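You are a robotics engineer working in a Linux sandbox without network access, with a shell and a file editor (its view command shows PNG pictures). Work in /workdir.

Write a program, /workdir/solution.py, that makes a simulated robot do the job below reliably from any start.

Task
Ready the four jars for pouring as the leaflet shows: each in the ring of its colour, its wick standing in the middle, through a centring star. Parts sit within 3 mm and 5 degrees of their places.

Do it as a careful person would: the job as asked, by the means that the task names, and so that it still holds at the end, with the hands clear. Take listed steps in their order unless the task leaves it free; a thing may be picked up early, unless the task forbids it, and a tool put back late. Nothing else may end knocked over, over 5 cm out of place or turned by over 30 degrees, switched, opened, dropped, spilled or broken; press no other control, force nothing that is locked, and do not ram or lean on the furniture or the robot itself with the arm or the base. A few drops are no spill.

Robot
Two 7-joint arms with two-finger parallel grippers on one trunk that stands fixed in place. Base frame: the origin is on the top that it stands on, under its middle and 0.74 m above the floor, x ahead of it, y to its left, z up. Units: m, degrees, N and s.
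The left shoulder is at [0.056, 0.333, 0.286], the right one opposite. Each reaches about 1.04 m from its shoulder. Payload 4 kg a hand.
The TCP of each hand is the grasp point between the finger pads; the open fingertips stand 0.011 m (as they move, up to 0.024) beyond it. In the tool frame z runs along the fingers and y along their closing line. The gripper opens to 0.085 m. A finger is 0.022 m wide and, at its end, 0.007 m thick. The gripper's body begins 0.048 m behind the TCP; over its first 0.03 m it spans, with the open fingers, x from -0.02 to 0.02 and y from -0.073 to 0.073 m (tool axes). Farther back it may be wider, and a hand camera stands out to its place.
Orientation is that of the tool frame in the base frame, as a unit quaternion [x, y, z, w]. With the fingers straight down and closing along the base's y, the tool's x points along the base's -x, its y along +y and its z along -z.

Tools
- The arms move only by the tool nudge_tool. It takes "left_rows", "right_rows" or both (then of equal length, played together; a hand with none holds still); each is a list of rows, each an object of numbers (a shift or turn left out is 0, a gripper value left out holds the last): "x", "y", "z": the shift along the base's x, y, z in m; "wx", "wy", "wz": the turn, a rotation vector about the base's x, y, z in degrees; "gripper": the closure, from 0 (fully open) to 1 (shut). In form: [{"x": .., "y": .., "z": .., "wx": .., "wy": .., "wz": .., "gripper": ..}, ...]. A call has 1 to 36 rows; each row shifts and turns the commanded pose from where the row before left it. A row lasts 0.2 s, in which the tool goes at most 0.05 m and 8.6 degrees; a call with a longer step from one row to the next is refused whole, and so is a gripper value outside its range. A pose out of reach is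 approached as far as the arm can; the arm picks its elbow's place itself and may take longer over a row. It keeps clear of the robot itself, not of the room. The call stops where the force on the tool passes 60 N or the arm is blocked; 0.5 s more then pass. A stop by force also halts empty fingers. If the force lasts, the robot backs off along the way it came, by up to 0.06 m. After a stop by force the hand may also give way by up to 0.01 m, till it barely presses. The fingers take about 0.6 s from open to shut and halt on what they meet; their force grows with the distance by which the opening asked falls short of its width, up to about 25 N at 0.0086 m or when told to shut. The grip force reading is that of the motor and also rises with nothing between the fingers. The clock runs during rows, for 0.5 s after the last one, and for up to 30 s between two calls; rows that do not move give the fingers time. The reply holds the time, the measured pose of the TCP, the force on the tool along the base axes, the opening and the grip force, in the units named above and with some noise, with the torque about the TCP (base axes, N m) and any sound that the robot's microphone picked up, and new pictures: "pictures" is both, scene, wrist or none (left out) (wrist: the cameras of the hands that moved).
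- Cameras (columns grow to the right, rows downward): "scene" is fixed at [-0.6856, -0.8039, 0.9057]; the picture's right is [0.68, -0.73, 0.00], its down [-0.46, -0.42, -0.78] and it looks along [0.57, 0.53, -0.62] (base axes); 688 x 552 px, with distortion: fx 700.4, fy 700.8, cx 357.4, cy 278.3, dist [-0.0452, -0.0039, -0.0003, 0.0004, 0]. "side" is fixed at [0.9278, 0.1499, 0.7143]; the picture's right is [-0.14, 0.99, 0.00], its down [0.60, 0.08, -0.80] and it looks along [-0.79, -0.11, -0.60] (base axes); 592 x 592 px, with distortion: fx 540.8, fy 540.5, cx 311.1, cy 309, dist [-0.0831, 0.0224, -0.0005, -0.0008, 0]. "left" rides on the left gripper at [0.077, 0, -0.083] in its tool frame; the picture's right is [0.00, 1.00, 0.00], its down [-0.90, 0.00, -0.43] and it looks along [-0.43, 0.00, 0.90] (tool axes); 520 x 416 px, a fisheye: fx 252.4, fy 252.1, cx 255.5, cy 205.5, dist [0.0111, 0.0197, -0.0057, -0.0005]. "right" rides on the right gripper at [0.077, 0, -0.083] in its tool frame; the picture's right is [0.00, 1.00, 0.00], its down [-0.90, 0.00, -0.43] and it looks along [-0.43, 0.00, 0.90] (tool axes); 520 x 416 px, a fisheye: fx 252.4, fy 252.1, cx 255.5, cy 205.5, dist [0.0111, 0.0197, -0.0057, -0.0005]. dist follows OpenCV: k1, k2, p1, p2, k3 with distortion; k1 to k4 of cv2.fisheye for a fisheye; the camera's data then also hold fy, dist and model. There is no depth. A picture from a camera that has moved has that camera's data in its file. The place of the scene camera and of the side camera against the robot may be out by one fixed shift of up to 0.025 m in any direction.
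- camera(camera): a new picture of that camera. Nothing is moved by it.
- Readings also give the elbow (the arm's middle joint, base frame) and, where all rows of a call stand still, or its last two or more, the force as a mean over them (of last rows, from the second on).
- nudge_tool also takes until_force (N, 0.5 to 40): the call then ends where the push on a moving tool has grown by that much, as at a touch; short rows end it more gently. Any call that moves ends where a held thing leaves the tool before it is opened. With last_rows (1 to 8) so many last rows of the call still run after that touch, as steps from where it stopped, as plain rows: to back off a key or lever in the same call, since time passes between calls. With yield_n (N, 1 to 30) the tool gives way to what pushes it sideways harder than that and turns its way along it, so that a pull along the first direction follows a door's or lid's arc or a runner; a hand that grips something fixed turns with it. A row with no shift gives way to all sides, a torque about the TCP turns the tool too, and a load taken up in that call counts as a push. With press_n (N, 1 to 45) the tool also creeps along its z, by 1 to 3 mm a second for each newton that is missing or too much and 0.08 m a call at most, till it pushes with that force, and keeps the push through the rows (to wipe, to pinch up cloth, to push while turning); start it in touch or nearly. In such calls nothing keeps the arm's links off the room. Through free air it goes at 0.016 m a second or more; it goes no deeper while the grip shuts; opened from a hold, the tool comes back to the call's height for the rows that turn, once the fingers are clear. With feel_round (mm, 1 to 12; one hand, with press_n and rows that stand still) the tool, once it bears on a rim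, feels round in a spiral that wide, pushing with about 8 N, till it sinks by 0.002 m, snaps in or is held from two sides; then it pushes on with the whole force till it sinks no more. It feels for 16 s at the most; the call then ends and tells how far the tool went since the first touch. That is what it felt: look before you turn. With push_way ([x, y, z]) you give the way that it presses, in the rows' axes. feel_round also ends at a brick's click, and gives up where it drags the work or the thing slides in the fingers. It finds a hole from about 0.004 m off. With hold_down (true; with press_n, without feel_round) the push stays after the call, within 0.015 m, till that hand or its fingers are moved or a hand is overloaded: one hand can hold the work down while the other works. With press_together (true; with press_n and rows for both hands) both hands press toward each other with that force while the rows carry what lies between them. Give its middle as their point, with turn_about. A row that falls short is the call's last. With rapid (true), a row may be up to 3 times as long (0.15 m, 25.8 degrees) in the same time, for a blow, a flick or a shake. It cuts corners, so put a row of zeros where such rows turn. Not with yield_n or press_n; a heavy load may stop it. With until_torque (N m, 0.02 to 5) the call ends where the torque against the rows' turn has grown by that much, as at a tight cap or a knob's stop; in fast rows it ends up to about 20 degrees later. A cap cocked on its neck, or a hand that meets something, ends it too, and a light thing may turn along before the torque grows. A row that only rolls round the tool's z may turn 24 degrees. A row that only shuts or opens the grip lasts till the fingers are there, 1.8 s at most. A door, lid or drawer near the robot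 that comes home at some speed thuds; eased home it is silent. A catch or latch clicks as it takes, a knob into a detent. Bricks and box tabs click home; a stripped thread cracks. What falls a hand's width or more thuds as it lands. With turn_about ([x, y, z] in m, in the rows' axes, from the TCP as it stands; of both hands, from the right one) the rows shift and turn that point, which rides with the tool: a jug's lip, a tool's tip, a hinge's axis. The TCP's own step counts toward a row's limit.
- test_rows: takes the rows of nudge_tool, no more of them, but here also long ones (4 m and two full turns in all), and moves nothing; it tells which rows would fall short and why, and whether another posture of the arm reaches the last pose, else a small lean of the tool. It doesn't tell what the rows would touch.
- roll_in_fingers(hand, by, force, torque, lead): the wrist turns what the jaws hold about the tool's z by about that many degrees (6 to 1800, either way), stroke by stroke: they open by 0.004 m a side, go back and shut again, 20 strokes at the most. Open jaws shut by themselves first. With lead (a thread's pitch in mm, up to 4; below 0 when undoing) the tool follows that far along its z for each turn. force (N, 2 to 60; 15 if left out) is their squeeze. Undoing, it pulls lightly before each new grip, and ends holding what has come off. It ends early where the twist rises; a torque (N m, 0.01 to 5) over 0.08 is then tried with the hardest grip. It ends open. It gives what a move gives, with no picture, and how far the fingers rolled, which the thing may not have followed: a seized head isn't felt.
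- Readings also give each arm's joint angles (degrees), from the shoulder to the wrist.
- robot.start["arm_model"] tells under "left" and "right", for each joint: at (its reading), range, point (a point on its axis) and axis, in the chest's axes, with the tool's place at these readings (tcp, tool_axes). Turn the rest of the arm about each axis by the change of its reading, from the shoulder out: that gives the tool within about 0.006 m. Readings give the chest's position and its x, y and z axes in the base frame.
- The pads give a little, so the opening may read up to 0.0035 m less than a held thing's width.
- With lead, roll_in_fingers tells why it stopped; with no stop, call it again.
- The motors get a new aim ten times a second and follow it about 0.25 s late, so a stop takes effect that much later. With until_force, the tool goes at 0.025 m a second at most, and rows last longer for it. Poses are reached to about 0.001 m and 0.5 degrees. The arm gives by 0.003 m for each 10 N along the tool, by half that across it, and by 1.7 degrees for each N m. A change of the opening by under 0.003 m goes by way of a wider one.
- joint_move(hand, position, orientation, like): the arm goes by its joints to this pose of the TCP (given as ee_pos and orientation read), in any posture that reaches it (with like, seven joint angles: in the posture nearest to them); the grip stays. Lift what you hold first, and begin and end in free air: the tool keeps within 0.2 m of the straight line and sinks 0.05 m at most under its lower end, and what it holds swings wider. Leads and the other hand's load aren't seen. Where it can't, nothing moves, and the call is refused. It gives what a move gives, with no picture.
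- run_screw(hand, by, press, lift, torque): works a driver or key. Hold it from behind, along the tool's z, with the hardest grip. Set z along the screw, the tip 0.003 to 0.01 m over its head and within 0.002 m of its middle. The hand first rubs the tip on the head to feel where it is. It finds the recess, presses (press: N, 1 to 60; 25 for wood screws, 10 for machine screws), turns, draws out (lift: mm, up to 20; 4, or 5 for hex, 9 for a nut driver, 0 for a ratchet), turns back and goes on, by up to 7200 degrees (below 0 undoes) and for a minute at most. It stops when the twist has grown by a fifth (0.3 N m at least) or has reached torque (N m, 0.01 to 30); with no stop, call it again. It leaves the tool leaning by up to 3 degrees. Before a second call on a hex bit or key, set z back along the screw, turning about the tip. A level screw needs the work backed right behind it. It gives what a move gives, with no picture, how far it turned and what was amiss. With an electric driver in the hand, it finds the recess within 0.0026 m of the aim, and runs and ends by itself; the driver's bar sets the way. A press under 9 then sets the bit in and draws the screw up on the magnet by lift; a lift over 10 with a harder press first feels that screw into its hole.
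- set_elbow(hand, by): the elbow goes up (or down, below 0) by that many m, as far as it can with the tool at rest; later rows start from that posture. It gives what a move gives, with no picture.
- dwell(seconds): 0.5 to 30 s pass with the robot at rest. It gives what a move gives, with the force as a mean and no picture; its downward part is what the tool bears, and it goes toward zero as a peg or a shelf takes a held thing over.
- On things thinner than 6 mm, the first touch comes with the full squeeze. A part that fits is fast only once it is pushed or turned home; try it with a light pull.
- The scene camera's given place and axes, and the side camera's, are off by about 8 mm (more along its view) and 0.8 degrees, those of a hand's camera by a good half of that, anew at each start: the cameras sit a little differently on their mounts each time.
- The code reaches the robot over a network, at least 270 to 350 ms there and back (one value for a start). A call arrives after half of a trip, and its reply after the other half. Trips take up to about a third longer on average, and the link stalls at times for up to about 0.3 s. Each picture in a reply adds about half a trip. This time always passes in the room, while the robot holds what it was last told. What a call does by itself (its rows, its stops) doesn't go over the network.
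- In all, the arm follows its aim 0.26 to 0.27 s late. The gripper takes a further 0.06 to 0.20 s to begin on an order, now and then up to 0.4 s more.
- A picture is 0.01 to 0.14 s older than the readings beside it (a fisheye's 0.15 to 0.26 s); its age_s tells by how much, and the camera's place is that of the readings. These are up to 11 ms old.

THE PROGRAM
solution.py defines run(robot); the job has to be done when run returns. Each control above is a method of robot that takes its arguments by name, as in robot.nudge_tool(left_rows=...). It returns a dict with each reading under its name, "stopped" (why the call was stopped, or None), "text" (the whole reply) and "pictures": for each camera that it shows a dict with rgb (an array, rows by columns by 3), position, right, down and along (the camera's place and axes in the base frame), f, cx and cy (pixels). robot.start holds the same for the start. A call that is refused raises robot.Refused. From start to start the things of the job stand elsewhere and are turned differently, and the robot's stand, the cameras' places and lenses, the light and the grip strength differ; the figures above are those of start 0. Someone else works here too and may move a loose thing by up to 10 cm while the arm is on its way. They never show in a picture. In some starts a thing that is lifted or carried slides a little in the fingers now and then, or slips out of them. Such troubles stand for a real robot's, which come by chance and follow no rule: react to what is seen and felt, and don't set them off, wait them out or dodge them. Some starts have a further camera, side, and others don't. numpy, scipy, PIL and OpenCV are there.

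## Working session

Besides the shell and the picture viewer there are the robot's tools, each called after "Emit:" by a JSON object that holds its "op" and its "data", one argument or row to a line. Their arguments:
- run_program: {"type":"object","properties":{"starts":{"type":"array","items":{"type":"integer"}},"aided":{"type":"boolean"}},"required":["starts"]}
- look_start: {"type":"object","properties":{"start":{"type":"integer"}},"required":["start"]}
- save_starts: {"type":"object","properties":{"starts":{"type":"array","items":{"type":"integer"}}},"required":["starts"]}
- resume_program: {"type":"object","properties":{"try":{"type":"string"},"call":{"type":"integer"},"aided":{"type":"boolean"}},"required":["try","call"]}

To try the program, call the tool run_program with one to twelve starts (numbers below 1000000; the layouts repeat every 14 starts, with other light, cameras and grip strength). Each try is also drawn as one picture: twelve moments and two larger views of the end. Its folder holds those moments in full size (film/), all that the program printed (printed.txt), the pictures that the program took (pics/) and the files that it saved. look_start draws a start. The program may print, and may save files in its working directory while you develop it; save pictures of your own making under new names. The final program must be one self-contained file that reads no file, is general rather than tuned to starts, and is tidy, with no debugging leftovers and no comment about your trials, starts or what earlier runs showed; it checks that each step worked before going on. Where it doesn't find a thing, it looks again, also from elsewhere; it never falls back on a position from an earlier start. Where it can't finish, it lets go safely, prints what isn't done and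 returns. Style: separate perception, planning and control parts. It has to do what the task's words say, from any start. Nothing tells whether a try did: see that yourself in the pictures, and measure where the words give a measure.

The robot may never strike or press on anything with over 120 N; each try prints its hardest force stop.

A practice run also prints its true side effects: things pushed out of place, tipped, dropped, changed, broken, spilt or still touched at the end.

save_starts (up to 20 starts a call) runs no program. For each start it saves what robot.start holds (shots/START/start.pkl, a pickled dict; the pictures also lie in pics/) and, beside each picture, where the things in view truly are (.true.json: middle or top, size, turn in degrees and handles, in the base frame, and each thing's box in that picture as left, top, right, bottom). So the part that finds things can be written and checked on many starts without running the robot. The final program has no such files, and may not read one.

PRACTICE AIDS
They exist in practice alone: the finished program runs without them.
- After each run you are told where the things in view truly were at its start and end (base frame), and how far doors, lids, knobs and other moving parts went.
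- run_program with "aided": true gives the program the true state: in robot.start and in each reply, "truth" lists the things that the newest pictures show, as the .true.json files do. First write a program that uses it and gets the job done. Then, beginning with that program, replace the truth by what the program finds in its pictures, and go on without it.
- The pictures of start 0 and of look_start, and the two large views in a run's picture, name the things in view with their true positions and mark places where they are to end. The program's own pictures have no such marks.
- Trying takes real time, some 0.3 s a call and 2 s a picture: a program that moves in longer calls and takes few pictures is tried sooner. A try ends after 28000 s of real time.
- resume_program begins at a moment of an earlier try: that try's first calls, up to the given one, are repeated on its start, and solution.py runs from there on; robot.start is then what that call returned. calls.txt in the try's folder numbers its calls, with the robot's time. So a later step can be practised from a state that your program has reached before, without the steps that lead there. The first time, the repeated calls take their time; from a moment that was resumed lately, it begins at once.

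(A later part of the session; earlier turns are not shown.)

View /workdir/tmp/c1.png

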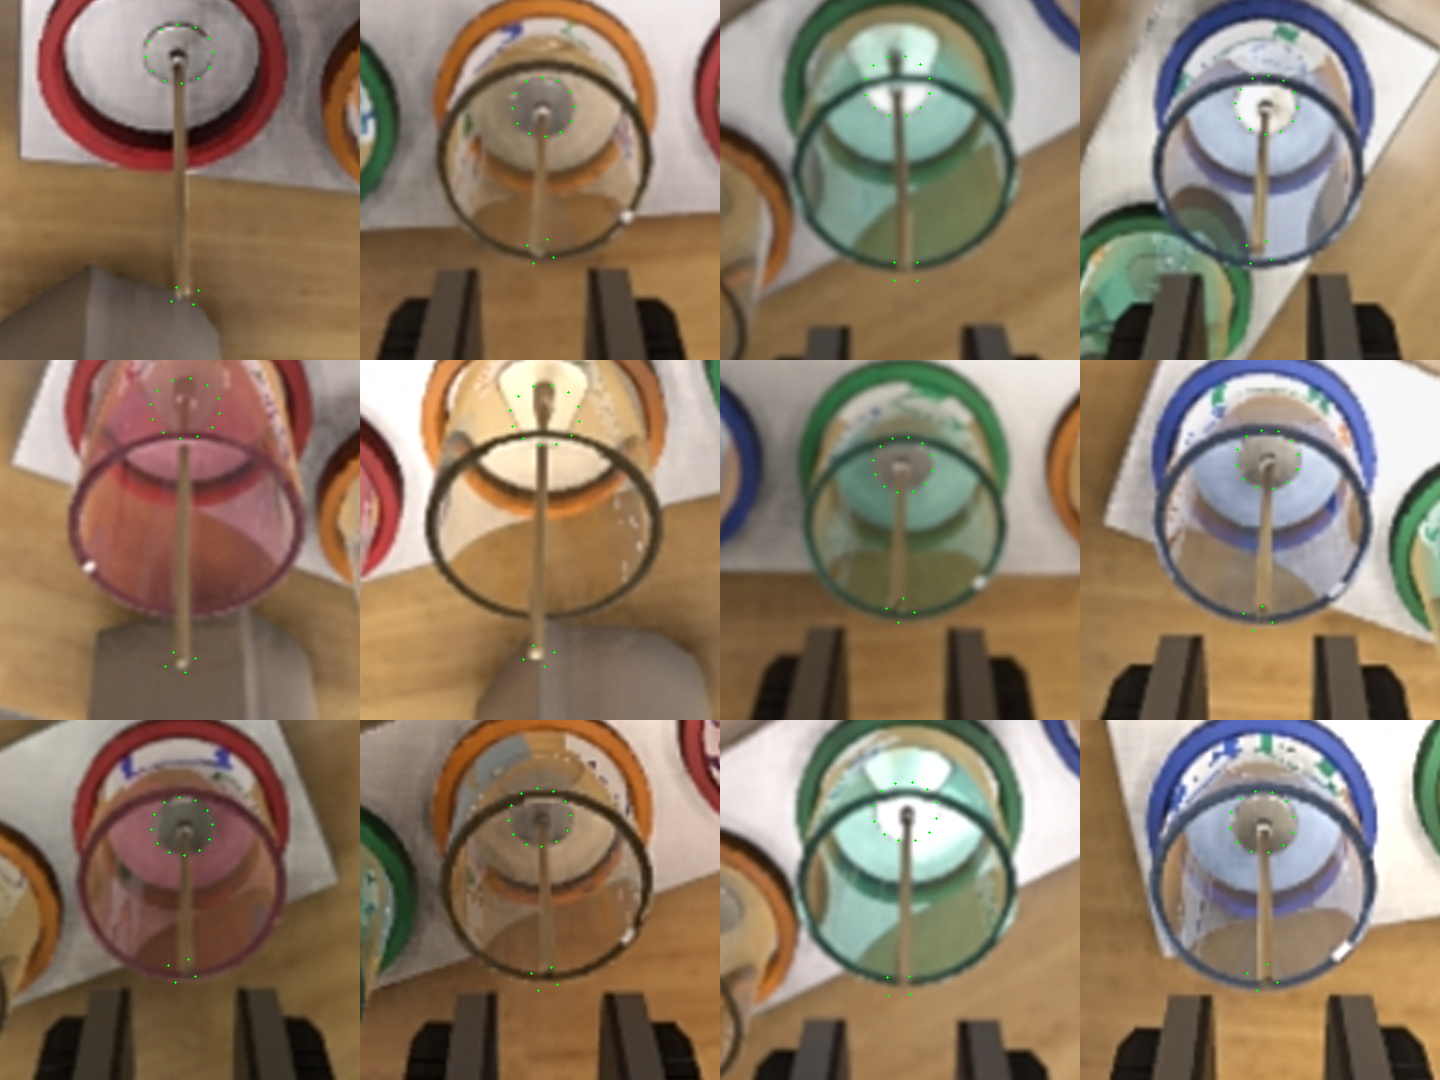

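```bash
cd /workdir
grep -h touch runs/007_start{16,27}/out.txt | head -30 | cut -c1-70 | paste - - ; grep -h -B2 -A1 SETBACK runs/006_start0/printed.txt runs/007_start18/out.txt | cut -c1-220; cat dev/fake.py
```

```text
    touch True [-1.5  0.  -0.1] [ 0.3 -0.6  0.4]	    touch True [-0.6 -0.9  0. ] [ 0.4  0.1 -0.1]
    touch True [ 0.1 -0.   0.1] [0.  0.3 1.1]	    touch True [ 0.7 -0.4  0.1] [ 2.  -0.7  0.1]
    touch True [0.6 1.1 0.2] [0.1 0.2 1. ]	    touch True [0.5 0.5 0.3] [-0.3 -0.8  0.7]
    touch True [-0.4 -0.  -0.2] [-0.7  0.1  0.9]	    touch True [-0.  -0.   0.1] [-0.2  0.1  0.2]
    touch True [-0.1 -0.5 -0. ] [-0.7 -0.7 -0.6]	    touch True [ 1.3 -0.3 -0.2] [-0.4 -0.4  1.3]
    touch True [-0.2 -0.3 -0.1] [ 0.3 -0.8  0.3]	    touch True [0.5 0.9 0.1] [-0.3 -0.2  0.7]
    touch True [0.1 0.1 7.2] [-2.6 -0.4  0. ]	    touch True [-0.2  0.2 18.5] [-0.1 -1.   0.5]
    touch True [ 0.4 -0.5 -0.2] [ 0.6 -0.8  0.4]	    touch True [-0.4  0.5  0.1] [ 0.5 -0.6  0. ]
    touch True [-0.2  1.2  0.1] [-0.8 -0.4  0.5]	    touch True [0.7 0.  0.3] [0.6 0.1 1.6]
    touch True [ 1.1  0.1 -0.2] [-0.3 -0.3  0.6]	    touch True [-0.1  0.1 -0.3] [-0.7  1.2  1.3]
    touch True [ 0.2 -0.1  0.2] [ 0.3 -0.1  0.5]	    touch True [ 0.8 -0.5 -0. ] [-0.1 -0.2  0.2]
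    touch True [ 0.9  0.6 -0.2] [-0.2 -0.3  1.8]	    touch True [0.  0.6 0.2] [ 0.  -0.1  1.1]
jar blue 35.5 [  -0.092   -0.4      0.059 -170.     -20.   ] [  0.136  -0.049   0.065  30.    -20.   ]
    lifted 49.5 true-expected [ 0.2 -0.4  0.4] tilt 0 w 0.0536
    SETBACK 55.0 Setback('stopped in row 8 (right hand): the held thing left the tool; the commanded pose is now the measured one') [-0.0028 -0.2025  0.1547]
[{'name': 'class jar', 'centre': [-0.179, -0.319, 0.04], 'size': [0.054, 0.054, 0.062], 'yaw': 47.0, 'tilt': 0, 'foot_top_z': [0.009, 0.071]}, {'name': 'class jar', 'centre': [-0.165, -0.481, 0.04], 'size': [0.054, 0.054
--
star blue 381.0 [ 0.285  0.244  0.047 56.     0.   ] [ 0.135 -0.05   0.107 90.     0.   ]
    lifted 392.0 true-expected [-0.3 -0.4 -0.6] tilt 0 w 0.017
    SETBACK 395.3 Setback('stopped in row 8 (right hand): the held thing left the tool; the commanded pose is now the measured one') [0.1745 0.0486 0.1509]
[{'name': 'centring star', 'centre': [-0.043, -0.219, 0.04], 'size': [0.062, 0.054, 0.026], 'yaw': 162.0, 'tilt': 0, 'foot_top_z': [0.027, 0.053]}, {'name': 'centring star', 'centre': [0.074, -0.11, 0.081], 'size': [0.06
--
    result [ 0.4 -0.6  0. ] 0 0
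star orange 320.0 [  0.219   0.097   0.05   62.    -20.   ] [ -0.036  -0.209   0.109 130.    -20.   ]
    SETBACK 320.0 Setback('no route') [-0.0939 -0.2748  0.1477]
[{'name': 'centring star', 'centre': [-0.088, -0.282, 0.081], 'size': [0.062, 0.054, 0.026], 'yaw': 167.0, 'tilt': 0, 'foot_top_z': [0.068, 0.094]}, {'name': 'centring star', 'centre': [0.305, 0.102, 0.022], 'size': [0.0
# kinematic fake robot for dry runs of the planner
import sys,pickle,json,numpy as np,os,time
from scipy.spatial.transform import Rotation as Rot
sys.path.insert(0,'/workdir')
import solution as S
class Fake:
    class Refused(Exception): pass
    def __init__(s,i):
        s.start=pickle.load(open(f'/workdir/shots/{i}/start.pkl','rb')); T={}
        for c in s.start['pictures']:
            for t in json.load(open(f'/workdir/shots/{i}/pics/000_{c}.true.json'))['things']: T[tuple(t['centre'])]=t
        s.start['truth']=list(T.values()); s.st=dict(s.start); s.st['pictures']={'right':{},'scene':{}}; s.held=None
    def nudge_tool(s,**kw):
        for h in ('left','right'):
            for r in kw.get(h+'_rows',[]):
                d=np.array([r.get(k,0) for k in S.ROW_KEYS]); assert np.linalg.norm(d[:3])<=.05 and np.linalg.norm(d[3:])<=8.6,d
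                p=np.array(s.st[h+'_ee_pos']); Q=Rot.from_rotvec(d[3:],degrees=True)
                if s.held:
                    c=np.array(s.held['centre']); n=p+d[:3]+Q.apply(c-p); s.held['centre']=list(n); s.held['foot_top_z']=list(np.array(s.held['foot_top_z'])+n[2]-c[2]); s.held['yaw']+=d[5]
                s.st[h+'_ee_pos']=p+d[:3]; s.st[h+'_orientation']=(Q*Rot.from_quat(s.st[h+'_orientation'])).as_quat(); s.st['clock']+=.2
                if 'gripper' in r:
                    w=.085*(1-r['gripper'])
                    if s.held: s.held['foot_top_z'][0]+=.006
                    s.held=None
                    if w==0:
                        s.held=min([t for t in s.st['truth'] if t['name'] in S.KIND],key=lambda t:np.linalg.norm(np.array([*t['centre'][:2],t['foot_top_z'][1]])-p)); w=S.GRIP_WIDTH[S.KIND[s.held['name']]]
                    s.st[h+'_grip_width']=w
        s.st['clock']=round(s.st['clock']+.9,1); return dict(s.st)
    def test_rows(s,**kw): return dict(s.st)
    camera=set_elbow=dwell=test_rows
os.chdir('/workdir/tmp')
for i in map(int,sys.argv[1:]): print('=====',i); S.run(Fake(i))
```

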